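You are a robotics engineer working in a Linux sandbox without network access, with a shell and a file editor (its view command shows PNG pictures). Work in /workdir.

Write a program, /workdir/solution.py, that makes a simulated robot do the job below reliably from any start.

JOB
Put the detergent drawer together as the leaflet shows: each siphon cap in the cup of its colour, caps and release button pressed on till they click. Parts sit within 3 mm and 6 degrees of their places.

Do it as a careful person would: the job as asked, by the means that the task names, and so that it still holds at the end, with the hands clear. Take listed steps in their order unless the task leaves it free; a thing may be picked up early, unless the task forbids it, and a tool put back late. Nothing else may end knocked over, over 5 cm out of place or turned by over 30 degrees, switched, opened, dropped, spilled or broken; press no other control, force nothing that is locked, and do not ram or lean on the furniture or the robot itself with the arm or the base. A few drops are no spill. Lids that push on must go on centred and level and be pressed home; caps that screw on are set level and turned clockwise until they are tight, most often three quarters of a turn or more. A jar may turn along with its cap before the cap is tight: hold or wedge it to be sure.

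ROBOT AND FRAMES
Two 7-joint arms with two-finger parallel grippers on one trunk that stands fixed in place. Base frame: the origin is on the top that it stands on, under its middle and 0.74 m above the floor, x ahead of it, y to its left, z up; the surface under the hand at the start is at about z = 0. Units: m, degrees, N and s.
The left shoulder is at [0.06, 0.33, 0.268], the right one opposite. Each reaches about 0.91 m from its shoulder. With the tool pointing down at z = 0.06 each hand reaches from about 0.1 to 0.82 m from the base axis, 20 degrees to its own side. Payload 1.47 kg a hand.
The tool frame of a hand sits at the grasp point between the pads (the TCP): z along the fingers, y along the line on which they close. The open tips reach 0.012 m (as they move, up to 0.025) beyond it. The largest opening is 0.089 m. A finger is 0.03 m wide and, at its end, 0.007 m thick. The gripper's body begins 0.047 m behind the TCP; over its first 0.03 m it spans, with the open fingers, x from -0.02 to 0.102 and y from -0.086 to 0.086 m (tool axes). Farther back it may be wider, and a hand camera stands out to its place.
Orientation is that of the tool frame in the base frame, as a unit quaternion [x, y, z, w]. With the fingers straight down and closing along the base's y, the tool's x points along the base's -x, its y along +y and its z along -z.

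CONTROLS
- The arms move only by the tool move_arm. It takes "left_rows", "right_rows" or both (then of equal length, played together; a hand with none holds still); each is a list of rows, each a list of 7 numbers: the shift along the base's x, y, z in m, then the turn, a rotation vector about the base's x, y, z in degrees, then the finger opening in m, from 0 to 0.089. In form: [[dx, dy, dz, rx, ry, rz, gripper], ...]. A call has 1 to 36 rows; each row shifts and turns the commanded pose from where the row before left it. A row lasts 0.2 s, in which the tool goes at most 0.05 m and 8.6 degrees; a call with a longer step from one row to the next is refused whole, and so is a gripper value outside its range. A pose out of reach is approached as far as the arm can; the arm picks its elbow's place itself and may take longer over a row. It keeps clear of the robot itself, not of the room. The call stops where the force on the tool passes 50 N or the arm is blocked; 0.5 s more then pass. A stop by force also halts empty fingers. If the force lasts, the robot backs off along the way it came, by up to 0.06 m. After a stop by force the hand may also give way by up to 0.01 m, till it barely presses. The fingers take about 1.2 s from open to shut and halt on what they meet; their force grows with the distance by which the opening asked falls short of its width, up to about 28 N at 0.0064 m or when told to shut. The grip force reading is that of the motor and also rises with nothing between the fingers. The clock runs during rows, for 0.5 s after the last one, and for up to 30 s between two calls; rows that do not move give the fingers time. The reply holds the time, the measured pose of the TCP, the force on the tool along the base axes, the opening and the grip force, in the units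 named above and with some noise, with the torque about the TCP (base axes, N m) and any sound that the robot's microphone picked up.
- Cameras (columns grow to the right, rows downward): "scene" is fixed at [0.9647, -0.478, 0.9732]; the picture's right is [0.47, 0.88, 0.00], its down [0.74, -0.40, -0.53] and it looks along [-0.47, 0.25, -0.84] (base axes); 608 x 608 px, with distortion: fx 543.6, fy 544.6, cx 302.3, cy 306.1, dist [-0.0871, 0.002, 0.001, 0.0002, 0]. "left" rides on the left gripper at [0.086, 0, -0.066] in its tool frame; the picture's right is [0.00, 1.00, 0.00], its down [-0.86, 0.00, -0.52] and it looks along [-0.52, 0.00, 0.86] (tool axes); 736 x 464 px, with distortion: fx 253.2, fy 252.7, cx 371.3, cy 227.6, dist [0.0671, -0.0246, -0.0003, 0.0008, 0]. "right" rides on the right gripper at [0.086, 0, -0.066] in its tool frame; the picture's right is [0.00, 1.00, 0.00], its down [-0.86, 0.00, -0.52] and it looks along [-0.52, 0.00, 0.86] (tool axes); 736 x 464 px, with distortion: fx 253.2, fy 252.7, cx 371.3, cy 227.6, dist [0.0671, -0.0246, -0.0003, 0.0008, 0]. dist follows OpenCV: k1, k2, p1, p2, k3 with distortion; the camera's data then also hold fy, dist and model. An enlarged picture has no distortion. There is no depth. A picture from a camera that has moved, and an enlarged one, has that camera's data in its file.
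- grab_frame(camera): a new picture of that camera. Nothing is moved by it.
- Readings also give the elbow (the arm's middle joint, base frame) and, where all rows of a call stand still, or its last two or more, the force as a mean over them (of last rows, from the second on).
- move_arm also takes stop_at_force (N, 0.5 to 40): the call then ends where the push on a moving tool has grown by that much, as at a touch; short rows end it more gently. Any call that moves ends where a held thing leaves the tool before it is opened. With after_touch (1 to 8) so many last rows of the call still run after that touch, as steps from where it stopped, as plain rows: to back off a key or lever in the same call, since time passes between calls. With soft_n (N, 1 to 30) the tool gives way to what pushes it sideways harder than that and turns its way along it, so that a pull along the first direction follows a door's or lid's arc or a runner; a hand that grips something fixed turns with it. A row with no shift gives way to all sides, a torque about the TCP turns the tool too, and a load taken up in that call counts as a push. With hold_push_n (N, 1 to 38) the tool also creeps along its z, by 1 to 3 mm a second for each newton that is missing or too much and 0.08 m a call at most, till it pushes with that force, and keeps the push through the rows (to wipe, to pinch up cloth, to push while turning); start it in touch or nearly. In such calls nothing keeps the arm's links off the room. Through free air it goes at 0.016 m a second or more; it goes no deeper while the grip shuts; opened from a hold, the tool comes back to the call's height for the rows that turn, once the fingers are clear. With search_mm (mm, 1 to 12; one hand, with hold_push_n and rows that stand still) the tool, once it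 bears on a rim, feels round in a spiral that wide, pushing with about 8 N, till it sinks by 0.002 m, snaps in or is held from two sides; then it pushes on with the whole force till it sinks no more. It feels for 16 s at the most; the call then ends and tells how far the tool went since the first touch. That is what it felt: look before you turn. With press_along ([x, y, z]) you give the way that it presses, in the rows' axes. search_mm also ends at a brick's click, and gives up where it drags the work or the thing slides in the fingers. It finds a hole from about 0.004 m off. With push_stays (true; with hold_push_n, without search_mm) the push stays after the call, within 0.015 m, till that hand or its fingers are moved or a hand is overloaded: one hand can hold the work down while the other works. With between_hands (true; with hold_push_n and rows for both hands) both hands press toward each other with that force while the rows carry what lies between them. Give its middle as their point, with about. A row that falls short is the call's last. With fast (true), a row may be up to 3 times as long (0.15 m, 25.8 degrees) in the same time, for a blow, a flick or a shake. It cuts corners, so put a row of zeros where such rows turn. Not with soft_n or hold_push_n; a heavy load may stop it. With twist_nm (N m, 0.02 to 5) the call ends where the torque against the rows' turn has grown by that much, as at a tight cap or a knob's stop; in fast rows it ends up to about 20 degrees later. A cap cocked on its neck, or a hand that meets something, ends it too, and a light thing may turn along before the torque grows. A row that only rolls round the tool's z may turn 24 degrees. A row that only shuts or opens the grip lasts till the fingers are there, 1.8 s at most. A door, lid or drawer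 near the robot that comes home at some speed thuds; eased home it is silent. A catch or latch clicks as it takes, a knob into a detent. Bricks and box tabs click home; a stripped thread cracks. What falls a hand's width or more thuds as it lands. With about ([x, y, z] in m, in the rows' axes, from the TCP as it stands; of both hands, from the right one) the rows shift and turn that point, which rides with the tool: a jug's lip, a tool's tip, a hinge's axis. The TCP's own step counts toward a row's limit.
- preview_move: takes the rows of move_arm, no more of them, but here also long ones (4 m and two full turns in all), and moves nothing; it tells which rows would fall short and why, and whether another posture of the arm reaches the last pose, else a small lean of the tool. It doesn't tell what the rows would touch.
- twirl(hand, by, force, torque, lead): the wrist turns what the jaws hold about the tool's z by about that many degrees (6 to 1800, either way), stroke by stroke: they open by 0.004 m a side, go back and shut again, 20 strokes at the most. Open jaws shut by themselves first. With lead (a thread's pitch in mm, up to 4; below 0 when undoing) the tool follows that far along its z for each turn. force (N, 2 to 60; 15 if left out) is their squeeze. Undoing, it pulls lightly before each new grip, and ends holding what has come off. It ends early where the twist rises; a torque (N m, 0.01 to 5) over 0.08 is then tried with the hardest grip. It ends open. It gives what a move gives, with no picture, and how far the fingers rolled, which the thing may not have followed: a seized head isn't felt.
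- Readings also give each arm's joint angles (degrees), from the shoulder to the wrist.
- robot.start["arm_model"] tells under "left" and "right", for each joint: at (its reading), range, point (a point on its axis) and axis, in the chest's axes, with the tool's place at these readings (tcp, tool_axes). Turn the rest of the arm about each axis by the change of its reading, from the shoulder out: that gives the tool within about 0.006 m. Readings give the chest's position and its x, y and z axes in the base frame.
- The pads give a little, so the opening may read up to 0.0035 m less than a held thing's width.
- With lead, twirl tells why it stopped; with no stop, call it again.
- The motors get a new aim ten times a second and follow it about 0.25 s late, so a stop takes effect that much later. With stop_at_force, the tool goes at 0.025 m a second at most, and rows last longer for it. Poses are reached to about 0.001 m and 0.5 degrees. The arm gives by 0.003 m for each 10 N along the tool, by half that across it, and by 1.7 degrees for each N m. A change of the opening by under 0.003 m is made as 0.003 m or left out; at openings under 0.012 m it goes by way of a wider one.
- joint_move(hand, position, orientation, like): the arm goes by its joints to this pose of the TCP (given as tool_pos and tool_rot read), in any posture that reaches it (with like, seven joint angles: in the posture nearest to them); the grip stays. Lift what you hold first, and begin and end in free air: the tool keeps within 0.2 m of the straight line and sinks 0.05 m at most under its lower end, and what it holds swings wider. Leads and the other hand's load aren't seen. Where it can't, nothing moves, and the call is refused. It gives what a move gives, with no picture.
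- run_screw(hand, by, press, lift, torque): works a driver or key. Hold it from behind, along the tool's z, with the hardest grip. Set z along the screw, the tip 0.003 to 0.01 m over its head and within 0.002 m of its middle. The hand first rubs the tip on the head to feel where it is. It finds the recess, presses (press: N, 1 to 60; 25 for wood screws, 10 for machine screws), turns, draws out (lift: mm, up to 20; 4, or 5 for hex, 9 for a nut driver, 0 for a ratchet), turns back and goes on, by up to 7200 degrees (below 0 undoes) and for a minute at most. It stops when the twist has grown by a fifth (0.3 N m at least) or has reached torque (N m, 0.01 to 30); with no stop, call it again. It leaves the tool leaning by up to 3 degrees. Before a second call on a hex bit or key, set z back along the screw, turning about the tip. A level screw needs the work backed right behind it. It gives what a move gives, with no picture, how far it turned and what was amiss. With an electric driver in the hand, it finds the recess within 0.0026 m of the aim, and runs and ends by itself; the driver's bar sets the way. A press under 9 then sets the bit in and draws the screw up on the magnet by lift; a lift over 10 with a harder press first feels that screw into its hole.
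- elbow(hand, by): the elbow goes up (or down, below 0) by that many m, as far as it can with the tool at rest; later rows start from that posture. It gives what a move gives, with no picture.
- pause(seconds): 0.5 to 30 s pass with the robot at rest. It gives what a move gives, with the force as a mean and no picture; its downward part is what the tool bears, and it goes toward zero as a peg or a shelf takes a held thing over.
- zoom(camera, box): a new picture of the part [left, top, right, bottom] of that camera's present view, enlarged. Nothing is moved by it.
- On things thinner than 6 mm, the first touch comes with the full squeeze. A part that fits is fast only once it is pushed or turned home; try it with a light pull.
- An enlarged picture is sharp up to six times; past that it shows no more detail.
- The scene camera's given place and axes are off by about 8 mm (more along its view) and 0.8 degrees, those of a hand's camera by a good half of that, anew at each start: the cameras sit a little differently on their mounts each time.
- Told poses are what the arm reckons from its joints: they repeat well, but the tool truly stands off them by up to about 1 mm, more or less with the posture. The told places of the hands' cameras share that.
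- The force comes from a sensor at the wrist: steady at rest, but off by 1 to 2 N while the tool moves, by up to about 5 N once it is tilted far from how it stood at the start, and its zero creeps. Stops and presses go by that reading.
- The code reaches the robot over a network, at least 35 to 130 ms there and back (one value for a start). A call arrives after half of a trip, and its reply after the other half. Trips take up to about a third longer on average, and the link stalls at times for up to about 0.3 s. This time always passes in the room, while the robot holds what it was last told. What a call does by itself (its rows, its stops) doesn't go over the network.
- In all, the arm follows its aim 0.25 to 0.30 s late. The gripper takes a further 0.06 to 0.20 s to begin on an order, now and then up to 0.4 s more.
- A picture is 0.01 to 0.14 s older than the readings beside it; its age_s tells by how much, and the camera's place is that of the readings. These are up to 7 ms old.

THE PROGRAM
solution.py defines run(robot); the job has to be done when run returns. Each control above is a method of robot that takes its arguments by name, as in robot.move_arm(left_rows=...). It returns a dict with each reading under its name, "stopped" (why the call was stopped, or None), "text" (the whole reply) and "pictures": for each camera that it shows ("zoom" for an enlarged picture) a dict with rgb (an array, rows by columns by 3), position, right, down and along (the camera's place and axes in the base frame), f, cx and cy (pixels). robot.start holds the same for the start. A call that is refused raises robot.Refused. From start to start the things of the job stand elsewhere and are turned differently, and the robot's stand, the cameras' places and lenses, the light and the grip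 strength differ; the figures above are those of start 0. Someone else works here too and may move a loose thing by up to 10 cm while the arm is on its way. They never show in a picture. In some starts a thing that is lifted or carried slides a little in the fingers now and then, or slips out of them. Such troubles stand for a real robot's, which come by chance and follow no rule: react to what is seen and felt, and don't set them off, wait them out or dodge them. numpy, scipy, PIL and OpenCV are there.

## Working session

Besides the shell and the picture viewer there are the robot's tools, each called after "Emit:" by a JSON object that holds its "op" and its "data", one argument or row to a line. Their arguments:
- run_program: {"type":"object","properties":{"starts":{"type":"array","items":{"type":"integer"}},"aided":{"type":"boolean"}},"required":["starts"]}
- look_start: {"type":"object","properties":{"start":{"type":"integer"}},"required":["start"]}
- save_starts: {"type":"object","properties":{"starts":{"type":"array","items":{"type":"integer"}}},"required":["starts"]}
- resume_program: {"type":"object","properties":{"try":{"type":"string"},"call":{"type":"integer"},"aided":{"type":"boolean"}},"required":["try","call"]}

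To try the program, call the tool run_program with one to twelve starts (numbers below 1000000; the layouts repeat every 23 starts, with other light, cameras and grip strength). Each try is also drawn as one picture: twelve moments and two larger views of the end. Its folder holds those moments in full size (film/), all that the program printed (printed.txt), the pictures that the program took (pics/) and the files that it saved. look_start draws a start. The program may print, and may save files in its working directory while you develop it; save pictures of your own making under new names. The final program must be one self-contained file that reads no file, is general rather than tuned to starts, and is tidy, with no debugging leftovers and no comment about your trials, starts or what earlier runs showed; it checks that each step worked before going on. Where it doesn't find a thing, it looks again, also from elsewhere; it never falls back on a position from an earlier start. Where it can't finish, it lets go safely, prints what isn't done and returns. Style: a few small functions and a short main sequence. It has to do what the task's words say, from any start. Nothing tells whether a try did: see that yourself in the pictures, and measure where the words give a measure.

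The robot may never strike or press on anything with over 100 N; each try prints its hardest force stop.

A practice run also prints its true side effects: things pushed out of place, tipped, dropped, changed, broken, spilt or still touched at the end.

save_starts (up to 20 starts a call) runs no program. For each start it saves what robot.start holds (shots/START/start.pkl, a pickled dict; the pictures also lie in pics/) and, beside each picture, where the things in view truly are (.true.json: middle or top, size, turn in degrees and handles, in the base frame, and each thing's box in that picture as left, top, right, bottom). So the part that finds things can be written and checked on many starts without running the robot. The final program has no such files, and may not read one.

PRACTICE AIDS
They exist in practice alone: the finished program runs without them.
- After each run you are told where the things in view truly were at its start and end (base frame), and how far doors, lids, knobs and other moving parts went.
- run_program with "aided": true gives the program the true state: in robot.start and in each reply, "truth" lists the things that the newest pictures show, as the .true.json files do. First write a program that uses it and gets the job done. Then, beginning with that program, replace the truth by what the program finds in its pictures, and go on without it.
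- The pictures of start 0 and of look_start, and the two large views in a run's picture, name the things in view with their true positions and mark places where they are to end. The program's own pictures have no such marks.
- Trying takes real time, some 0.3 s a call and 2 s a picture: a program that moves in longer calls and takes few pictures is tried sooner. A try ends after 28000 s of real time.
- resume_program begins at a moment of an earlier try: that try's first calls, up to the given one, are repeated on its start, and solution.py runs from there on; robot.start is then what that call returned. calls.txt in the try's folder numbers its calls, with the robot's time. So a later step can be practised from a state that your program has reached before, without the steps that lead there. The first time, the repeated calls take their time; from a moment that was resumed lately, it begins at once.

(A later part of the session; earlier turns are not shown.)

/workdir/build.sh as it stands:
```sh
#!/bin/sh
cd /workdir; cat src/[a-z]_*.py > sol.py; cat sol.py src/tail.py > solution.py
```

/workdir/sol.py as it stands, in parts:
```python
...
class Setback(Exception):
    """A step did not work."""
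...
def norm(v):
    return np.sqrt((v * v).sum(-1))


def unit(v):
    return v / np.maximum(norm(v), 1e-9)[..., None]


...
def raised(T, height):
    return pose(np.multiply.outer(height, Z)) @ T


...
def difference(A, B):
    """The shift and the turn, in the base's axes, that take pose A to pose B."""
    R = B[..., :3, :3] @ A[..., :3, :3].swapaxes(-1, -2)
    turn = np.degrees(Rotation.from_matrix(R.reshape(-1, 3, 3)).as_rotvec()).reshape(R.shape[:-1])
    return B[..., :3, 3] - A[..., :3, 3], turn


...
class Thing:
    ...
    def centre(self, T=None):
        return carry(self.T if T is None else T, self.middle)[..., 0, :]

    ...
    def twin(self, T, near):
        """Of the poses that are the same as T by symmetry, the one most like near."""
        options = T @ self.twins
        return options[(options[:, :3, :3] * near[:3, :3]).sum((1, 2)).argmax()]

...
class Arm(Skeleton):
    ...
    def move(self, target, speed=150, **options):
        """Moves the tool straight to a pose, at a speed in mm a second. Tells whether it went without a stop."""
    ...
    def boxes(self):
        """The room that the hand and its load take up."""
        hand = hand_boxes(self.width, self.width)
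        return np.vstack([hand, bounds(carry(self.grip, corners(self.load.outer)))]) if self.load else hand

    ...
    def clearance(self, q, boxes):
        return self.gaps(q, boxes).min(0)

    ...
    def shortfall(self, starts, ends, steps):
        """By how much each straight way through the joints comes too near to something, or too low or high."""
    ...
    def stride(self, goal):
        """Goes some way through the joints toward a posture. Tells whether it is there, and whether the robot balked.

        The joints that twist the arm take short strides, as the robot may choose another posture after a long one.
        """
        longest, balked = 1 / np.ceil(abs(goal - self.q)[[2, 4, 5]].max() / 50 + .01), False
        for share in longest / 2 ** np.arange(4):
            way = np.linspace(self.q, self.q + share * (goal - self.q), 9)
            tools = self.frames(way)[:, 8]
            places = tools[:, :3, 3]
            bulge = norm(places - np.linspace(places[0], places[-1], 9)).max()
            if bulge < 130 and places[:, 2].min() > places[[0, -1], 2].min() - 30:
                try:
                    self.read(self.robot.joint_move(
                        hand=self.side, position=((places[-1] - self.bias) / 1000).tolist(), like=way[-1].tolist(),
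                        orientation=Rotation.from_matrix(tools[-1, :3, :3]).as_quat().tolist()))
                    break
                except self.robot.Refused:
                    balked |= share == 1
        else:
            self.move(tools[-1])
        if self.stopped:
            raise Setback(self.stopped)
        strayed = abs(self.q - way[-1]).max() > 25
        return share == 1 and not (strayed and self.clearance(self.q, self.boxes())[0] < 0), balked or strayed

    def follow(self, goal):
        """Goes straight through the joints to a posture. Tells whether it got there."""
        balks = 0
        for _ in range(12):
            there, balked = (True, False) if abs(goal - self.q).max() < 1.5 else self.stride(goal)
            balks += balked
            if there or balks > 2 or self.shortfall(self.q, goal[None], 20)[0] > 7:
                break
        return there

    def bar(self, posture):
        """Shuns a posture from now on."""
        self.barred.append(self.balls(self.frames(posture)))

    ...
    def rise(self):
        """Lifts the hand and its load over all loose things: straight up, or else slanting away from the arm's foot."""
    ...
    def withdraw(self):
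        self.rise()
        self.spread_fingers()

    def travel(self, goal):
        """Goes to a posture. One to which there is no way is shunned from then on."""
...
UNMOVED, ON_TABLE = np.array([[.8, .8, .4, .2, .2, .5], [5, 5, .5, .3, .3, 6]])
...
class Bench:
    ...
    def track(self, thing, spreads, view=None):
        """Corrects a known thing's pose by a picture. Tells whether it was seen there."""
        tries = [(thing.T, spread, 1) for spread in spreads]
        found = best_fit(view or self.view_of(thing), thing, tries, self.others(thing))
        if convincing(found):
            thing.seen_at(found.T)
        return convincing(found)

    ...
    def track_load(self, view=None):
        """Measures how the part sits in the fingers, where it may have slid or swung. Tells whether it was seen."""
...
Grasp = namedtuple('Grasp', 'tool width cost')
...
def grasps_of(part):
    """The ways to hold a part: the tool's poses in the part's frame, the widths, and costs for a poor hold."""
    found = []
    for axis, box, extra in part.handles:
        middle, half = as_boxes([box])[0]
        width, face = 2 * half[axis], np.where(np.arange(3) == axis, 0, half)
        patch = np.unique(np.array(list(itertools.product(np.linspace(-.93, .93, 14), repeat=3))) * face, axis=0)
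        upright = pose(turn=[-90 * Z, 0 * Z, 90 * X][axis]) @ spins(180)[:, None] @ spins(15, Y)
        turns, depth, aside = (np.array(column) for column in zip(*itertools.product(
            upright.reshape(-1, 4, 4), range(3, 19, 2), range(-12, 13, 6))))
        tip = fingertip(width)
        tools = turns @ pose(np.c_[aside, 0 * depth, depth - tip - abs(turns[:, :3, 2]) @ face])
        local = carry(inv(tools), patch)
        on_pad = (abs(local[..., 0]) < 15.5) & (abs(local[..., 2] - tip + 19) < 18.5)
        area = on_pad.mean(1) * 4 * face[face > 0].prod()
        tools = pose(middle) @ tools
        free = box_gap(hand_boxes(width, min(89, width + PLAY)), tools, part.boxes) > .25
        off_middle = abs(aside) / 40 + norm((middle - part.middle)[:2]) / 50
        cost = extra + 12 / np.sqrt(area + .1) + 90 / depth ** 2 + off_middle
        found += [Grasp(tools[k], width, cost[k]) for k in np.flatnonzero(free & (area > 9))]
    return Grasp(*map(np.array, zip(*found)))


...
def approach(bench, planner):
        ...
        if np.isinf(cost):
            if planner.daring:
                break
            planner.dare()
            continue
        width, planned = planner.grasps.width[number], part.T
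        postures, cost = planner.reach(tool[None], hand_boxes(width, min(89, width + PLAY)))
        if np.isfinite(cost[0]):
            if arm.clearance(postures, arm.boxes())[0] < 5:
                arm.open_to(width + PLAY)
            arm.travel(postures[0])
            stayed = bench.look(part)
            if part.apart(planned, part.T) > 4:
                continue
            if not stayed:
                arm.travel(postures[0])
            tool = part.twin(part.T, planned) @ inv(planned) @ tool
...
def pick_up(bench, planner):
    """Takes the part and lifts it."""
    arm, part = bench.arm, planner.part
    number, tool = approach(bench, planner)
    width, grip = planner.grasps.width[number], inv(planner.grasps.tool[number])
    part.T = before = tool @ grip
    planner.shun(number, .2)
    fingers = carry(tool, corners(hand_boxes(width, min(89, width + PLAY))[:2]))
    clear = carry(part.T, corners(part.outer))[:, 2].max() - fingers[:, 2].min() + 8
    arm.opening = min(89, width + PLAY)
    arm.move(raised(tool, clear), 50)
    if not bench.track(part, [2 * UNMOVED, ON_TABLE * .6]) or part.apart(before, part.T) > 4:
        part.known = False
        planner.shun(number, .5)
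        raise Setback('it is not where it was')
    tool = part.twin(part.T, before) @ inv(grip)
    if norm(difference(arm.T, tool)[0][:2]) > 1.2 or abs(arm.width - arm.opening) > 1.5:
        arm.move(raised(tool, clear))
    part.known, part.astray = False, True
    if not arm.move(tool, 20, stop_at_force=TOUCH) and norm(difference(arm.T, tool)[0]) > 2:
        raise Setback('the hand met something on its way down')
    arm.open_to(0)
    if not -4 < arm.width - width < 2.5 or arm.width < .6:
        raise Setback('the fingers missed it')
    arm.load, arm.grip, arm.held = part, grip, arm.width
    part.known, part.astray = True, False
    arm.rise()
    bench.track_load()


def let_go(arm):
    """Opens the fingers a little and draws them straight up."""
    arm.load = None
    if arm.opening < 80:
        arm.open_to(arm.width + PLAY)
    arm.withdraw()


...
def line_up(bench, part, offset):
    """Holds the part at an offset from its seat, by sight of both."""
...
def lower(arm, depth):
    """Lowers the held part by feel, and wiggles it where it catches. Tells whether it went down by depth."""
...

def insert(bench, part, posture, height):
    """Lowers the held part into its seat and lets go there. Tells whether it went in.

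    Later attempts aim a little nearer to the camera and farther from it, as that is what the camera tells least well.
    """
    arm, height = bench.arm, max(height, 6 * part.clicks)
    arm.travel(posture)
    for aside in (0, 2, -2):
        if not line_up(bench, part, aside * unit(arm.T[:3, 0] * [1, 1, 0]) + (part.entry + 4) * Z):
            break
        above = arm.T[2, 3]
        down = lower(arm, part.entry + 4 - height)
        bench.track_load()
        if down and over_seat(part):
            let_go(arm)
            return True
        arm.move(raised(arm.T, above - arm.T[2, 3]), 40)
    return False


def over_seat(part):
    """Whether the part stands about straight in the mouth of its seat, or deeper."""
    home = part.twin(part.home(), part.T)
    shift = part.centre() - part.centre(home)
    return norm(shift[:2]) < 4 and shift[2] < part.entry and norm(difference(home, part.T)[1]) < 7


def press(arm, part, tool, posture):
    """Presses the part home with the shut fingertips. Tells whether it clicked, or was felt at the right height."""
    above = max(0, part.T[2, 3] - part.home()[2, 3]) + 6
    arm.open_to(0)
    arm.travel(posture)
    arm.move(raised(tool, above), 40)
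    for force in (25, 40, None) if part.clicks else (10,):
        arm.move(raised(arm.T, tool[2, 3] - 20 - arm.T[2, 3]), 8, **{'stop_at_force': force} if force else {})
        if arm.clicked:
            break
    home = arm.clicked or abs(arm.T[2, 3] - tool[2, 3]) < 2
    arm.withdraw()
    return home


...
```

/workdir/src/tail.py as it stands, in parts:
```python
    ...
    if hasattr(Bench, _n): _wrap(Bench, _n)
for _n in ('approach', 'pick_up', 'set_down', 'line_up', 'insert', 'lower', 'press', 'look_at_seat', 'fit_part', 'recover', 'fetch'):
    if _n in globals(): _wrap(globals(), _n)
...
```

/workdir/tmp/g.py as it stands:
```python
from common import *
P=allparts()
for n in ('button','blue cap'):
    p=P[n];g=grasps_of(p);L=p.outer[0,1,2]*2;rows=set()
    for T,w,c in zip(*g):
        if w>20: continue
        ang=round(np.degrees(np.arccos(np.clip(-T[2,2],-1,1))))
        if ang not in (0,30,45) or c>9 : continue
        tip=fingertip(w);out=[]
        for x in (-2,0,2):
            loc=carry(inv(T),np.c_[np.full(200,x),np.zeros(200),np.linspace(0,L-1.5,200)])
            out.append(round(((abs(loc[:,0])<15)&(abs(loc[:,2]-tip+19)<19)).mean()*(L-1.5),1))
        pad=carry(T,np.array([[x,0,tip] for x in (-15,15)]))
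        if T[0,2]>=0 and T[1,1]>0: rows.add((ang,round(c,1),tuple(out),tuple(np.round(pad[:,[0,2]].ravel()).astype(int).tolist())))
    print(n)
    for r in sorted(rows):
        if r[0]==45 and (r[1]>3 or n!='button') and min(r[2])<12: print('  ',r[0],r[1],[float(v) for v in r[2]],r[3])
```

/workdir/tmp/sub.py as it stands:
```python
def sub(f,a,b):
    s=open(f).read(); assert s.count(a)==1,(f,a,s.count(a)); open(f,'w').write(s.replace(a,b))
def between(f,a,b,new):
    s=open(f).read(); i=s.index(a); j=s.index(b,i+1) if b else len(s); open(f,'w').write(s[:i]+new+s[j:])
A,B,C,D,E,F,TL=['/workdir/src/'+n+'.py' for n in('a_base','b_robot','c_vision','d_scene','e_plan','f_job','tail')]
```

```bash
cd /workdir; cat > tmp/e.py <<'E'
from sub import *
sub(E, "        found += [Grasp(tools[k], width, cost[k]) for k in np.flatnonzero(free & (area > 9))]",
       "        found += [Grasp(tools[k], width, cost[k]) for k in np.flatnonzero(free & (area > least_area))]")
sub(E, '''costs for a poor hold."""
    found = []
''', '''costs for a poor hold."""
    found, least_area = [], 36 if len(part.twins) > 2 else 9
''')
sub(F, "if arm.clearance(postures, arm.boxes())[0] < 5:", "if arm.clearance(postures, arm.boxes())[0] < 15:")
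sub(B, """        else:
            self.move(tools[-1])
        if self.stopped:
            raise Setback(self.stopped)
""", """        else:
            self.move(tools[-1])
        if self.stopped == 'out of reach':
            return False, True
        if self.stopped:
            raise Setback(self.stopped)
""")
between(B, "    def follow(self, goal):", "    def bar(self", '''    def follow(self, goal):
        """Goes straight through the joints to a posture, or backs off where the robot balks. True if it got there."""
        start, balks = self.q, 0
        for _ in range(12):
            there, balked = (True, False) if abs(goal - self.q).max() < 1.5 else self.stride(goal)
            balks += balked
            if there or balks > 2 or self.shortfall(self.q, goal[None], 20)[0] > 7:
                break
        if balks > 2 and not there and not self.shortfall(self.q, start[None], 20)[0]:
            self.stride(start)
        return there

''')
sub(F, """    part.known, part.astray = True, False
    arm.rise()
""", """    part.known, part.astray = True, False
    if over_seat(part):
        draw_out(bench)
    arm.rise()
""")
sub(F, "def let_go(arm):", '''def draw_out(bench):
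    """Lifts the held part off its seat. If the drawer comes along, puts it back and lets go."""
    arm, part, start = bench.arm, bench.arm.load, bench.arm.T
    arm.move(raised(start, 30), 30)
    if not bench.track(bench.drawer, [UNMOVED, ON_TABLE * .6]):
        arm.move(start, 15, stop_at_force=8)
        part.known, part.astray = False, True
        let_go(arm)
        raise Setback('it sticks in the drawer')


def let_go(arm):''')
between(F, "def insert(bench", "def press(", '''def insert(bench, part, posture, height):
    """Lowers the held part into its seat and lets go there, or where it jams past halfway. Tells whether it went in.

    Later attempts aim a little nearer to the camera and farther from it, as that is what the camera tells least well.
    """
    arm, height = bench.arm, max(height, 6 * part.clicks)
    arm.travel(posture)
    for aside in (0, 2, -2):
        if not line_up(bench, part, aside * unit(arm.T[:3, 0] * [1, 1, 0]) + (part.entry + 4) * Z):
            break
        down = lower(arm, part.entry + 4 - height)
        bench.track_load()
        if over_seat(part, 1 if down else .5):
            let_go(arm)
            return True
        draw_out(bench)
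    return False


def over_seat(part, share=1):
    """Whether the part stands about straight in its seat, with at most that share of the way in still to go."""
    home = part.twin(part.home(), part.T)
    shift = part.centre() - part.centre(home)
    return norm(shift[:2]) < 4 and shift[2] < share * part.entry and norm(difference(home, part.T)[1]) < 7


''')
between(F, "    for force in (25, 40, None)", "    arm.withdraw()\n    return home", '''    for force in (25, 40, None) if part.clicks else (10, 25):
        arm.move(raised(arm.T, tool[2, 3] - 20 - arm.T[2, 3]), 8, **{'stop_at_force': force} if force else {})
        home = arm.clicked or abs(arm.T[2, 3] - tool[2, 3]) < 2
        if arm.clicked or home and not part.clicks:
            break
''')
sub(TL, "'recover', 'fetch')", "'recover', 'fetch', 'draw_out')")
E
python3 tmp/e.py; ./build.sh; python3 tmp/g.py | head -24; grep -h "PRESS" runs/03*/log.txt | awk '{print $NF, $(NF-1)}' | sed 's/[0-9]*\]//' | sort | uniq -c; ls tmp/resume* ; cat tmp/resume*.py* | cut -c1-250
```

```text
button
   45 3.7 [8.0, 5.9, 3.9] (9, 28, -12, 6)
   45 3.8 [8.0, 5.9, 3.9] (5, 23, -17, 2)
   45 3.8 [8.0, 5.9, 3.9] (13, 32, -8, 11)
   45 4.0 [8.0, 5.9, 3.9] (17, 36, -4, 15)
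   45 4.8 [16.2, 14.2, 10.3] (7, 7, -14, -14)
   45 5.0 [15.3, 11.4, 7.5] (6, 9, -15, -13)
   45 5.2 [18.0, 14.2, 10.3] (7, 16, -14, -6)
   45 5.3 [12.5, 8.6, 4.7] (4, 10, -17, -11)
   45 5.6 [15.2, 13.2, 11.3] (10, 21, -11, 0)
   45 5.8 [9.7, 5.8, 1.8] (3, 11, -18, -10)
   45 5.8 [15.2, 11.4, 7.5] (6, 17, -15, -4)
   45 5.8 [15.2, 13.2, 11.3] (14, 25, -7, 4)
   45 5.9 [15.2, 13.2, 11.3] (18, 30, -3, 9)
   45 6.7 [12.4, 10.4, 8.5] (9, 23, -13, 1)
   45 6.9 [12.4, 8.6, 4.7] (4, 18, -17, -3)
   45 6.9 [12.4, 10.4, 8.5] (13, 27, -8, 6)
   45 7.0 [12.4, 10.4, 8.5] (17, 31, -4, 10)
blue cap
   45 1.7 [11.5, 13.6, 15.5] (24, 47, 3, 26)
   45 1.8 [18.9, 14.9, 11.0] (8, 30, -14, 9)
   45 1.9 [11.5, 13.6, 15.3] (23, 48, 2, 27)
   45 1.9 [15.9, 12.1, 8.3] (6, 31, -15, 10)
   45 2.0 [13.6, 11.7, 9.6] (12, 43, -9, 21)
     35 button PRESS
     36 cap blue
     36 cap green
      1 cup blue
      8 cup green
      5 divider PRESS
      5 front PRESSls: cannot access 'tmp/resume*': No such file or directory
cat: 'tmp/resume*.py*': No such file or directory
```

```bash
cd /workdir; cat > tmp/e.py <<'E'
from sub import *
sub(F, "    arm.move(raised(start, 30), 30)\n", "    arm.move(raised(start, max(30, part.home()[2, 3] + part.entry + 4 - part.T[2, 3])), 30)\n")
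E
python3 tmp/e.py; ./build.sh; sed -n '/def restore/,/return/p' tmp/r1.py; ls runs/032_start240/state*; sed -n '476,481p' runs/032_start240/calls.txt | cut -c1-150
```

```text
def restore(b,st):
    if st['side']!=b.arm.side: b.arm,b.idle=b.idle,b.arm
    vars(b).update(st['bench']);vars(b.arm).update(st['arm']);vars(b.idle).update(st['idle']);P={t.name:t for t in b.things}
    for n,(v,r) in st['things'].items(): vars(P[n]).update(v);P[n].riders=[P[x] for x in r]
    return P
runs/032_start240/state_112.pkl
runs/032_start240/state_136.pkl
runs/032_start240/state_182.pkl
runs/032_start240/state_256.pkl
runs/032_start240/state_325.pkl
runs/032_start240/state_369.pkl
runs/032_start240/state_446.pkl
runs/032_start240/state_55.pkl
runs/032_start240/state_89.pkl
476 736.3 s move_arm
477 736.4 s zoom
478 738.1 s move_arm
479 738.2 s zoom
480 740.3 s move_arm
481 740.3 s zoom
```

```bash
cd /workdir && ls src tmp | head -120 && wc -l src/*.py && cat build.sh
```

```text
src:
a_base.py
b_robot.py
c_vision.py
d_scene.py
e_plan.py
f_job.py
tail.py

tmp:
__pycache__
all.sh
armfit.py
cases7480.pkl
cases7481.pkl
cm.py
col.py
common.py
dig.py
dig2.py
dims.py
dims2.py
dims3.py
drops_old.txt
drviews.pkl
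e.py
e1.py
e2.py
ed1.py
ed2.py
g.py
g1.py
g2.py
g3.py
grid.py
kin.py
kin0.py
layouts.png
layouts.py
lg
links.txt
log.txt
m0.png
m1.png
m2.png
m3.png
mock.py
mont.py
n1.py
o1.txt
o2.txt
p1.py
p2.py
p3.py
p4.py
p5.py
p6.py
p7.py
q1.py
r1.py
r2.py
r3.py
r4.py
r5.py
r6.py
r7.py
show.py
slide.py
slide2.py
slide3.py
slide_blue cap.pkl
slide_divider.pkl
slide_flap.pkl
slide_front.pkl
slips.py
stat.py
sub.py
sunk.py
survey_script.py
t1.py
t2.py
t3.py
t4.py
tables.pkl
u1.py
u2.py
u3.py
u4.py
v.png
v1.png
v2.png
vcore.py
w1.py
w2.py
   360 src/a_base.py
   352 src/b_robot.py
   421 src/c_vision.py
   338 src/d_scene.py
   240 src/e_plan.py
   272 src/f_job.py
   142 src/tail.py
  2125 total
#!/bin/sh
cd /workdir; cat src/[a-z]_*.py > sol.py; cat sol.py src/tail.py > solution.py
```

```bash
cd /workdir && cat src/f_job.py
```

```text
# ---------------------------------------------------------------- handling

TOUCH = 5
IN_PLACE = 2.5


def approach(bench, planner):
    """Brings the hand over the part and makes sure of its pose. Returns the grasp's number and the tool's pose."""
    arm, part = bench.arm, planner.part
    for _ in range(6):
        planner.look_ahead()
        cost, number, tool = planner.best_pick(part.T)
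        if np.isinf(cost):
            if planner.daring:
                break
            planner.dare()
            continue
        width, planned = planner.grasps.width[number], part.T
        postures, cost = planner.reach(tool[None], hand_boxes(width, min(89, width + PLAY)))
        if np.isfinite(cost[0]):
            if arm.clearance(postures, arm.boxes())[0] < 15:
                arm.open_to(width + PLAY)
            arm.travel(postures[0])
            stayed = bench.look(part)
            if part.apart(planned, part.T) > 4:
                continue
            if not stayed:
                arm.travel(postures[0])
            tool = part.twin(part.T, planned) @ inv(planned) @ tool
            if arm.can_dip(tool):
                return number, tool
            arm.bar(postures[0])
        planner.shun(number, 3)
    if planner.roomy:
        raise OutOfReach('it is out of reach')
    part.known, part.astray = False, True
    raise Setback('the fingers have no room to take it')


def pick_up(bench, planner):
    """Takes the part and lifts it."""
    arm, part = bench.arm, planner.part
    number, tool = approach(bench, planner)
    width, grip = planner.grasps.width[number], inv(planner.grasps.tool[number])
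    part.T = before = tool @ grip
    planner.shun(number, .2)
    fingers = carry(tool, corners(hand_boxes(width, min(89, width + PLAY))[:2]))
    clear = carry(part.T, corners(part.outer))[:, 2].max() - fingers[:, 2].min() + 8
    arm.opening = min(89, width + PLAY)
    arm.move(raised(tool, clear), 50)
    if not bench.track(part, [2 * UNMOVED, ON_TABLE * .6]) or part.apart(before, part.T) > 4:
        part.known = False
        planner.shun(number, .5)
        raise Setback('it is not where it was')
    tool = part.twin(part.T, before) @ inv(grip)
    if norm(difference(arm.T, tool)[0][:2]) > 1.2 or abs(arm.width - arm.opening) > 1.5:
        arm.move(raised(tool, clear))
    part.known, part.astray = False, True
    if not arm.move(tool, 20, stop_at_force=TOUCH) and norm(difference(arm.T, tool)[0]) > 2:
        raise Setback('the hand met something on its way down')
    arm.open_to(0)
    if not -4 < arm.width - width < 2.5 or arm.width < .6:
        raise Setback('the fingers missed it')
    arm.load, arm.grip, arm.held = part, grip, arm.width
    part.known, part.astray = True, False
    if over_seat(part):
        draw_out(bench)
    arm.rise()
    bench.track_load()


def draw_out(bench):
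    """Lifts the held part off its seat. If the drawer comes along, puts it back and lets go."""
    arm, part, start = bench.arm, bench.arm.load, bench.arm.T
    arm.move(raised(start, max(30, part.home()[2, 3] + part.entry + 4 - part.T[2, 3])), 30)
    if not bench.track(bench.drawer, [UNMOVED, ON_TABLE * .6]):
        arm.move(start, 15, stop_at_force=8)
        part.known, part.astray = False, True
        let_go(arm)
        raise Setback('it sticks in the drawer')


def let_go(arm):
    """Opens the fingers a little and draws them straight up."""
    arm.load = None
    if arm.opening < 80:
        arm.open_to(arm.width + PLAY)
    arm.withdraw()


def set_down(bench, planner):
    """Puts the held part on a free place, so that it can be taken anew."""
    arm, part = bench.arm, planner.part
    posture, target, last = planner.best_set_down()
    arm.travel(posture)
    for height in (12, 3):
        part.known = bench.track_load()
        height = height if part.known else 40
        if not arm.move(raised(part.twin(target, part.T) @ inv(arm.grip), height), 80, stop_at_force=8):
            break
    arm.move(raised(arm.T, -3 - height), 4 + height / 4, stop_at_force=2)
    part.T = part.twin(last, part.T)
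    if not part.known or part.apart(target, last) > 1:
        part.known, part.astray = False, True
    let_go(arm)


def line_up(bench, part, offset):
    """Holds the part at an offset from its seat, by sight of both."""
    arm = bench.arm
    for _ in range(4):
        bench.track_drawer()
        view = bench.view_of(part, *[part.host] * (part.host is not bench.drawer))
        if part.host is not bench.drawer:
            bench.track(part.host, [SNUG], view)
        if not bench.track_load(view):
            return False
        target = pose(offset) @ part.twin(part.home(), part.T)
        off = part.apart(part.T, target)
        if off > .5:
            arm.move(target @ inv(arm.grip), 80)
        if off < 3:
            return True


def lower(arm, depth):
    """Lowers the held part by feel, and wiggles it where it catches. Tells whether it went down by depth."""
    goal = arm.T[2, 3] - depth
    for size in (1, 1.5, 2, None):
        arm.move(raised(arm.T, goal - arm.T[2, 3]), 6, stop_at_force=2.5)
        if arm.T[2, 3] < goal + 2.5 or not size:
            return arm.T[2, 3] < goal + 4
        arm.wiggle(size, 2.5)
        arm.move(raised(arm.T, 1.5))


def insert(bench, part, posture, height):
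    """Lowers the held part into its seat and lets go there, or where it jams past halfway. Tells whether it went in.

    Later attempts aim a little nearer to the camera and farther from it, as that is what the camera tells least well.
    """
    arm, height = bench.arm, max(height, 6 * part.clicks)
    arm.travel(posture)
    for aside in (0, 2, -2):
        if not line_up(bench, part, aside * unit(arm.T[:3, 0] * [1, 1, 0]) + (part.entry + 4) * Z):
            break
        down = lower(arm, part.entry + 4 - height)
        bench.track_load()
        if over_seat(part, 1 if down else .5):
            let_go(arm)
            return True
        draw_out(bench)
    return False


def over_seat(part, share=1):
    """Whether the part stands about straight in its seat, with at most that share of the way in still to go."""
    home = part.twin(part.home(), part.T)
    shift = part.centre() - part.centre(home)
    return norm(shift[:2]) < 4 and shift[2] < share * part.entry and norm(difference(home, part.T)[1]) < 7


def press(arm, part, tool, posture):
    """Presses the part home with the shut fingertips. Tells whether it clicked, or was felt at the right height."""
    above = max(0, part.T[2, 3] - part.home()[2, 3]) + 6
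    arm.open_to(0)
    arm.travel(posture)
    arm.move(raised(tool, above), 40)
    for force in (25, 40, None) if part.clicks else (10, 25):
        arm.move(raised(arm.T, tool[2, 3] - 20 - arm.T[2, 3]), 8, **{'stop_at_force': force} if force else {})
        home = arm.clicked or abs(arm.T[2, 3] - tool[2, 3]) < 2
        if arm.clicked or home and not part.clicks:
            break
    arm.withdraw()
    return home


def look_at_seat(bench, part):
    """Measures the drawer and a part that should be in its seat. Tells whether the part was seen."""
    bench.track_drawer()
    tries = [(part.twin(part.home(), part.T), SNUG, 0), (part.T, LOOSE, 1), (part.T, ASKEW, 1)]
    found = best_fit(bench.view_of(part, margin=12), part, tries, bench.others(part))
    if found.quality > SEEN:
        part.seen_at(found.T)
    return found.quality > SEEN


def settle(bench, planner):
    """Makes sure that a part over its seat is home: by sight, and by pressing if it has to click or is in doubt."""
    part = planner.part
    seen = look_at_seat(bench, part)
    if not seen or part.clicks or part.apart(part.T, part.home()) > IN_PLACE:
        pressing = over_seat(part) and planner.best_press()
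        if not (pressing and press(bench.arm, part, *pressing)):
            part.known, part.astray = seen and not pressing, True
            return False
        part.T = part.twin(part.home(), part.T)
    bench.drawer.riders.append(part)
    return True


def fetch(bench, planner):
    """Has the other arm move the part to where the working arm can take it."""
    try:
        bench.change_arms()
        if (bench.arm.mount == np.eye(4)).all():
            bench.calibrate()
        pick_up(bench, planner)
        set_down(bench, planner)
    finally:
        put_away(bench.arm)
        bench.change_arms()


def fit_part(bench, part):
    """Works on one part till it is seen in its seat."""
    arm, planner = bench.arm, Planner(bench, part)
    for _ in range(16):
        try:
            bench.find([bench.drawer] if part.astray or arm.load else [bench.drawer, part])
            if not (part.known or arm.load):
                bench.find_stray(part)
            if not arm.load and over_seat(part) and settle(bench, planner):
                return
            if not arm.load:
                try:
                    pick_up(bench, planner)
                except OutOfReach:
                    fetch(bench, planner)
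                    continue
            number = planner.held()
            direct = planner.direct[number] < planner.onward[number] + .5
            seating = direct and planner.best_seating()
            if not (seating and insert(bench, part, *seating)):
                planner.shun(number, 2 * direct)
                set_down(bench, planner)
        except (Setback, bench.robot.Refused) as setback:
            print(f'{part.name}: {setback}')
            recover(arm)
    raise Setback(f'the {part.name} could not be fitted')


def recover(arm):
    """Gets the hand clear after a setback."""
    with contextlib.suppress(Setback):
        if arm.load:
            return arm.rise()
    with contextlib.suppress(Setback):
        if not arm.load:
            let_go(arm)


def put_away(arm):
    """Lowers whatever the hand still holds till it rests on something, and lets go."""
    with contextlib.suppress(Setback):
        if arm.load:
            arm.move(raised(arm.T, -arm.T[2, 3]), 12, stop_at_force=3)
            arm.load.known, arm.load = False, None
    recover(arm)


def run(robot):
    bench = Bench(robot)
    try:
        bench.take_stock()
        for part in bench.parts:
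            fit_part(bench, part)
    except (Setback, robot.Refused) as setback:
        print(f'{setback}; not done:', ', '.join(part.name for part in bench.parts if part not in bench.drawer.riders))
    put_away(bench.arm)
```

```bash
cd /workdir && cat src/tail.py; cat tmp/r1.py; cat tmp/r2.py
```

```text
# ================================================================ DEV
import pickle, sys, os, traceback, re
np.set_printoptions(precision=1, suppress=True, linewidth=220)
_LOG = open('log.txt', 'w'); _S = dict(call=0, clock=0, pic=0, truth={}, views={}, fits=[], bench=None)
_T0 = time.time()
def log(*a): _print(f"[{_S['call']:4d} {_S['clock']:5.0f} {time.time() - _T0:4.0f}]", *a, file=_LOG, flush=True)
_print = print
def print(*a):
    log('PRINT', *a); _S['n'] = _S.get('n', 0) + 1
    if _S['n'] < 9 or 'not done' in str(a[0]): _print(f"[{_S['call']}]", *[str(x)[:70] for x in a])
_NAMES = {'detergent drawer':'drawer','drawer divider':'divider','liquid flap':'flap','softener cup':'blue cup','bleach cup':'green cup','cup cover':'cover','drawer front':'front','blue siphon cap':'blue cap','green siphon cap':'green cap','release button':'button','leaflet':'leaflet','slotted block':'block'}
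class _Proxy:
    def __init__(s, r): s.r, s.start, s.Refused = r, r.start, r.Refused
    def __getattr__(s, name):
        def call(**k):
            _S['call'] += 1
            try: out = getattr(s.r, name)(**k)
            except s.Refused as e:
                log(name, 'REFUSED', e, np.round(k.get('like', 0))); raise
            _S['clock'] = out.get('clock', _S['clock'])
            if name in ('zoom', 'grab_frame'):
                _S['pic'] += 1
                _S['truth'] = {}
                tr = out.get('truth') or []
                for t in (tr.get('things', []) if isinstance(tr, dict) else tr): _S['truth'][_NAMES.get(t['name'], t['name'])] = t
                log(' zoom', k['camera'], 'pic', _S['pic'], np.round(k['box']).astype(int))
            elif name == 'preview_move':
                if 'every row' not in out['text']: log(' preview', out['text'][-170:])
            else:
                h = k.get('hand') or ('left' if 'left_rows' in k else 'right')
                what = ''
                if name == 'move_arm':
                    rows = np.array(k[h + '_rows']); what = f"n{len(rows)} d{rows[:, :3].sum(0) * 1000} r{rows[:, 3:6].sum(0)} o{rows[-1, 6] * 1000:.1f} " + ' '.join(f'{a}={b}' for a, b in k.items() if 'rows' not in a)
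                else: what = f"dq{abs(np.array(out[h + '_joint angles']) - k['like']).max():.1f} q{np.round(out[h + '_joint angles']).astype(int)}" + (f" LIKE{np.round(k['like'])}" if abs(np.array(out[h + '_joint angles']) - k['like']).max() > 10 else '') if 'like' in k else str(k)
                extra = [l for l in out['text'].split('\n') if l.strip() and 'joints allow' not in l and not re.match(r'\s*(clock|left_|right_|chest)', l)]
                log(' ' + name, h[0], what, '-> p', np.array(out[h + '_tool_pos']) * 1000, 'F', np.array(out[h + '_wrist_force']), f"w{out[h + '_gripper_width'] * 1000:.1f} g{out[h + '_grip_force']}", ' / '.join(extra)[:330])
            return out
        return call
_vinit = View.__init__
def _v(s, picture, *a):
    _vinit(s, picture, *a); s.n = _S['pic']; s.call = _S['call']; s.truth = _S['truth']
View.__init__ = _v
_fit = fit
def _keep(view):
    if view.n not in _S['views']: _S['views'][view.n] = dict(T=view.T, told=view.told, f=view.focal, mid=view.middle, cast=view.cast, clear=np.packbits(view.clear), size=view.size, call=view.call, truth=view.truth)
def fit(views, thing, T, spread, others=(), axes=np.eye(3)):
    out = _fit(views, thing, T, spread, others, axes)
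    for view in views:
        _keep(view)
        _S['fits'].append(dict(pic=view.n, name=thing.name, T0=T, spread=spread, axes=axes, others={o.name: o.T for o in others}, own=thing.T, riders=[r.name for r in thing.riders], out=tuple(out), rec=_S.get('rec')))
    if not _S.get('rec'): _say('fit', view, thing, out, T)
    return out
_une = unearth
def unearth(views, part, spot, others):
    _S['rec'] = True; t0 = time.process_time(); [_keep(v) for v in views]
    dig = dict(pics=[v.n for v in views], name=part.name, spot=spot, others={o.name: o.T for o in others}, riders=[r.name for r in _S['drawer'].riders]); _S.setdefault('digs', []).append(dig)
    try: out = _une(views, part, spot, others)
    finally: _S['rec'] = False
    dig['out'] = tuple(out)
    _say(f'UNEARTH {[v.n for v in views]} cpu{time.process_time() - t0:.0f}', next((v for v in views if part.name in v.truth), views[0]), part, out)
    return out
_DROPS = eval(open('/workdir/tmp/drops.txt').read()) if os.path.exists('/workdir/tmp/drops.txt') else None
def _maybe_drop(arm, phase):
    if not _DROPS or not arm.load: return
    if 'plan' not in _S:
        rng = _S['rng'] = np.random.default_rng(int(os.getcwd().split('start')[-1]) + _DROPS['seed'])
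        _S['plan'] = {n: rng.choice(_DROPS['phases']) for n in _DROPS['parts'] if rng.random() < _DROPS['p']}; log('PLAN', _S['plan'])
    if _S['plan'].get(arm.load.name) not in phase: return
    what = _S['plan'].pop(arm.load.name); log('DROP', arm.load.name, what)
    if what in ('aside', 'way'): arm.move(pose(_S['rng'].normal(size=3) * [20, 20, 0] + 10 * Z) @ arm.T)
    load, arm.load = arm.load, None; keep = arm.opening; arm.open_to(arm.width + 8); arm.load = load; arm.open_to(keep)
    log('DROP did not fall')
def _mess(bench, part, up):
    pl = Planner(bench, part); pl.dare(); log('MESS', part.name, up)
    wanted = [k for k, s in enumerate(pl.stands) if (s.last @ part.twins)[:, 2, :3].dot(up).max() > .97]
    goal = np.array([pl.stands[k].down_cost for k in wanted]); pl.seating_cost = lambda: goal.min(0)
    for _ in range(5):
        try:
            if not (part.known or bench.arm.load): bench.find_stray(part) if part.astray else bench.find([part])
            if not bench.arm.load: pick_up(bench, pl)
            n = pl.held(); final = pl.direct[n] < pl.onward[n] + .5
            if final: pl.next_stand[n] = wanted[goal[:, n].argmin()]
            set_down(bench, pl)
            if final: break
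        except Setback as e: log('mess setback', e); recover(bench.arm)
    part.known, part.astray = False, True; log('MESSED')
_fp = fit_part
def fit_part(bench, part):
    if _DROPS and part.name in _DROPS.get('mess', {}):
        ups = _DROPS['mess'][part.name]; _mess(bench, part, np.array(ups[int(os.getcwd().split('start')[-1]) % len(ups)]))
    try: _fp(bench, part)
    except Setback as e:
        if not _DROPS: raise
        print('not done:', e); put_away(bench.arm)
_lu = line_up
def line_up(bench, part, height):
    _maybe_drop(bench.arm, ('over', 'aside')); out = _lu(bench, part, height); _maybe_drop(bench.arm, ('mouth',)); return out
_pu = pick_up
def pick_up(bench, planner):
    _pu(bench, planner); out = planner.held(); g = planner.grasps; log('  grasp w', g.width[out], 'cost', g.cost[out].round(1), 'onward', planner.onward[out].round(1), 'lean', np.degrees(np.arccos(min(1, -bench.arm.T[2, 2]))).round()); _maybe_drop(bench.arm, ('lift', 'way')); return out
def _say(tag, view, thing, out, T=None):
    t = view.truth.get(thing.name); s = ''
    if T is not None: d = difference(T, out.T); s += f' d{thing.centre(out.T) - thing.centre(T)} r{d[1]}'
    if t: s += f" ERR{thing.centre(out.T) - 1000 * np.array(t['centre'])} yaw{t['yaw']} tilt{t['tilt']}"
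    log(f'   {tag} {thing.name} q{out.quality:.2f} e{out.evidence:.0f} c{thing.centre(out.T)} yaw{np.degrees(np.arctan2(out.T[1, 0], out.T[0, 0])):.1f} z{np.round(out.T[:3, 2], 2).tolist()}' + s)
_rec = recognise
def recognise(views, thing, *a):
    _S['rec'] = True; view = views[-1]
    try: out = _rec(views, thing, *a)
    finally: _S['rec'] = False
    if out: _say('rec', view, thing, out[0]); log('      rivals', [(round(float(f.evidence)), round(float(thing.apart(f.T, out[0].T)))) for f in out[1:6] if np.isfinite(f.evidence)])
    else: log('   rec', thing.name, 'nothing')
    return out
def _wrap(owner, name):
    f = owner[name] if isinstance(owner, dict) else getattr(owner, name)
    def g(*a, **k):
        log(name.upper(), *[x.name if isinstance(x, Thing) else [t.name for t in x] if isinstance(x, list) and x and isinstance(x[0], Thing) else np.round(x, 1) for x in a if isinstance(x, (Thing, int, float)) or isinstance(x, np.ndarray) and x.size <= 3 or isinstance(x, list) and x and isinstance(x[0], Thing)])
        if name == 'fit_part':
            b = a[0]; _S['drawer'] = b.drawer; r = b.robot; ov = b.overview; b.robot = b.arm.robot = b.idle.robot = None; b.overview = []
            pickle.dump(dict(bench=_state(b), part=a[1].name), open(f"state_{_S['call']}.pkl", 'wb')); b.robot = b.arm.robot = b.idle.robot = r; b.overview = ov
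        out = f(*a, **k)
        if name == 'calibrate': log('  mount', *[np.round(v, 2).tolist() for v in difference(np.eye(4), a[0].arm.mount)], a[0].drawer.T[:3, 3])
        if name in ('look_at_seat', 'press', 'insert'): log('  ->', out, *([round(a[1].apart(a[1].T, a[1].home()), 1), carry(inv(a[1].home()), a[1].centre())[0] - a[1].middle] if name != 'press' else []))
        if name == 'fence': log('  ->', a[0].leaflet[:3, 3], np.degrees(np.arctan2(a[0].leaflet[1, 0], a[0].leaflet[0, 0])))
        return out
    owner.__setitem__(name, g) if isinstance(owner, dict) else setattr(owner, name, g)
def _state(b):
    simple = lambda o: {k: v for k, v in vars(o).items() if k in ('T', 'known', 'astray', 'bias', 'mount', 'cast', 'opening', 'room', 'lens', 'leaflet', 'table', 'spread', 'scene_box')}
    return dict(side=b.arm.side, bench=simple(b), arm=simple(b.arm), idle=simple(b.idle), things={t.name: (simple(t), [r.name for r in t.riders]) for t in b.things})
for _n in ('survey', 'park', 'calibrate', 'identify', 'look_round', 'look', 'face', 'fence', 'measure_leaflet', 'rummage'):
    if hasattr(Bench, _n): _wrap(Bench, _n)
for _n in ('approach', 'pick_up', 'set_down', 'line_up', 'insert', 'lower', 'press', 'look_at_seat', 'fit_part', 'recover', 'fetch', 'draw_out'):
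    if _n in globals(): _wrap(globals(), _n)
_run = run
def run(robot):
    try:
        if os.path.exists('/workdir/tmp/resume.py'): exec(open('/workdir/tmp/resume.py').read(), globals()); _resume(_Proxy(robot))
        else: _run(_Proxy(robot))
    except Exception: log(traceback.format_exc()); _print(traceback.format_exc()[-600:])
    finally: pickle.dump(dict(views=_S['views'], fits=_S['fits'], digs=_S.get('digs', [])), open('fits.pkl', 'wb')); _print('clock', _S['clock'], 'calls', _S['call'], 'pics', _S['pic'], 'cpu', round(time.process_time()), 'wall', round(time.time() - _T0))
from mock import *
def restore(b,st):
    if st['side']!=b.arm.side: b.arm,b.idle=b.idle,b.arm
    vars(b).update(st['bench']);vars(b.arm).update(st['arm']);vars(b.idle).update(st['idle']);P={t.name:t for t in b.things}
    for n,(v,r) in st['things'].items(): vars(P[n]).update(v);P[n].riders=[P[x] for x in r]
    return P
if __name__=='__main__':
  for s,q,qpick in((0,[-2,-42,38,148,-146,-57,30],None),(14,[42,-15,-31,134,71,-4,-95],None),(3,[69,-28,-35,124,81,-2,6],None)):
    st=pickle.load(open(sorted(glob.glob(f'runs/016_start{s}/state_*.pkl'))[0],'rb'))['bench']
    R=Mock(s);b=MB(R);P=restore(b,st);arm=b.arm;part=P['divider']
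    l=[x for x in open(f'runs/016_start{s}/log.txt') if 'joint_move '+b.idle.side[0] in x][-1];b.idle.q=np.array(l.split('q[')[1].split(']')[0].split(),float)
    l=[x for x in open(f'runs/016_start{s}/log.txt') if 'joint_move '+b.arm.side[0] in x]
    print(*[x[:110] for x in l[-5:]],sep='\n')
    arm.q=np.array(q,float);arm.T=arm.frames(arm.q)[0,8];arm.width=32;arm.load=part;arm.grip=inv(pose(67*Z)@DOWN@pose(turn=90*Z))
    pl=Planner(b,part);goal=pl.best_seating()[0];print(s,'goal',goal.round())
    qs=np.linspace(arm.q,goal,7);arm.clearance(qs,arm.boxes());print(arm.gaps[:4].astype(int));print(arm.frames(qs)[:,8,:3,3].round().T)
from mock import *
from r1 import restore
import re
def load(run,call):
    S=pickle.load(open(f'runs/{run}/state_{call}.pkl','rb'));st=S['bench']
    R=Mock(0);b=MB(R);P=restore(b,st)
    for arm in (b.arm,b.idle):
        ls=[l for l in open(f'runs/{run}/log.txt') if 'joint_move '+arm.side[0] in l and int(l[1:5])<=call]
        q=np.array(ls[-1].split(' q[')[1].split(']')[0].split(),float);R.q[arm.side]=q;arm.read(R.reply())
    return R,b,P
if __name__=='__main__':
    R,b,P=load('027_start132',274);part=P['cover'];pl=Planner(b,part);pl.look_ahead()
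    print('finite direct',np.isfinite(pl.direct).sum(),'stands',pl.stand_cost)
    g=pl.grasps;steep=-g.tool[:,2,2]>.99
    tools,which=pl.pairs(part.home(),np.where(steep,0,np.inf));c=pl.by_width(lambda *a:pl.release_heights(*a)[1],tools,which)
    print(np.unique(np.c_[g.width[which],np.isfinite(c)],axis=0,return_counts=True))
    seen=set()
    for k in np.flatnonzero(np.isfinite(c)):
        key=(g.width[which[k]],*tools[k,:3,0].round(1))
        if key not in seen:
            seen.add(key);why(b.arm,tools[k],hand_boxes(g.width[which[k]],g.width[which[k]]+8),135-tools[k,2,3])
    print(len(seen))
```

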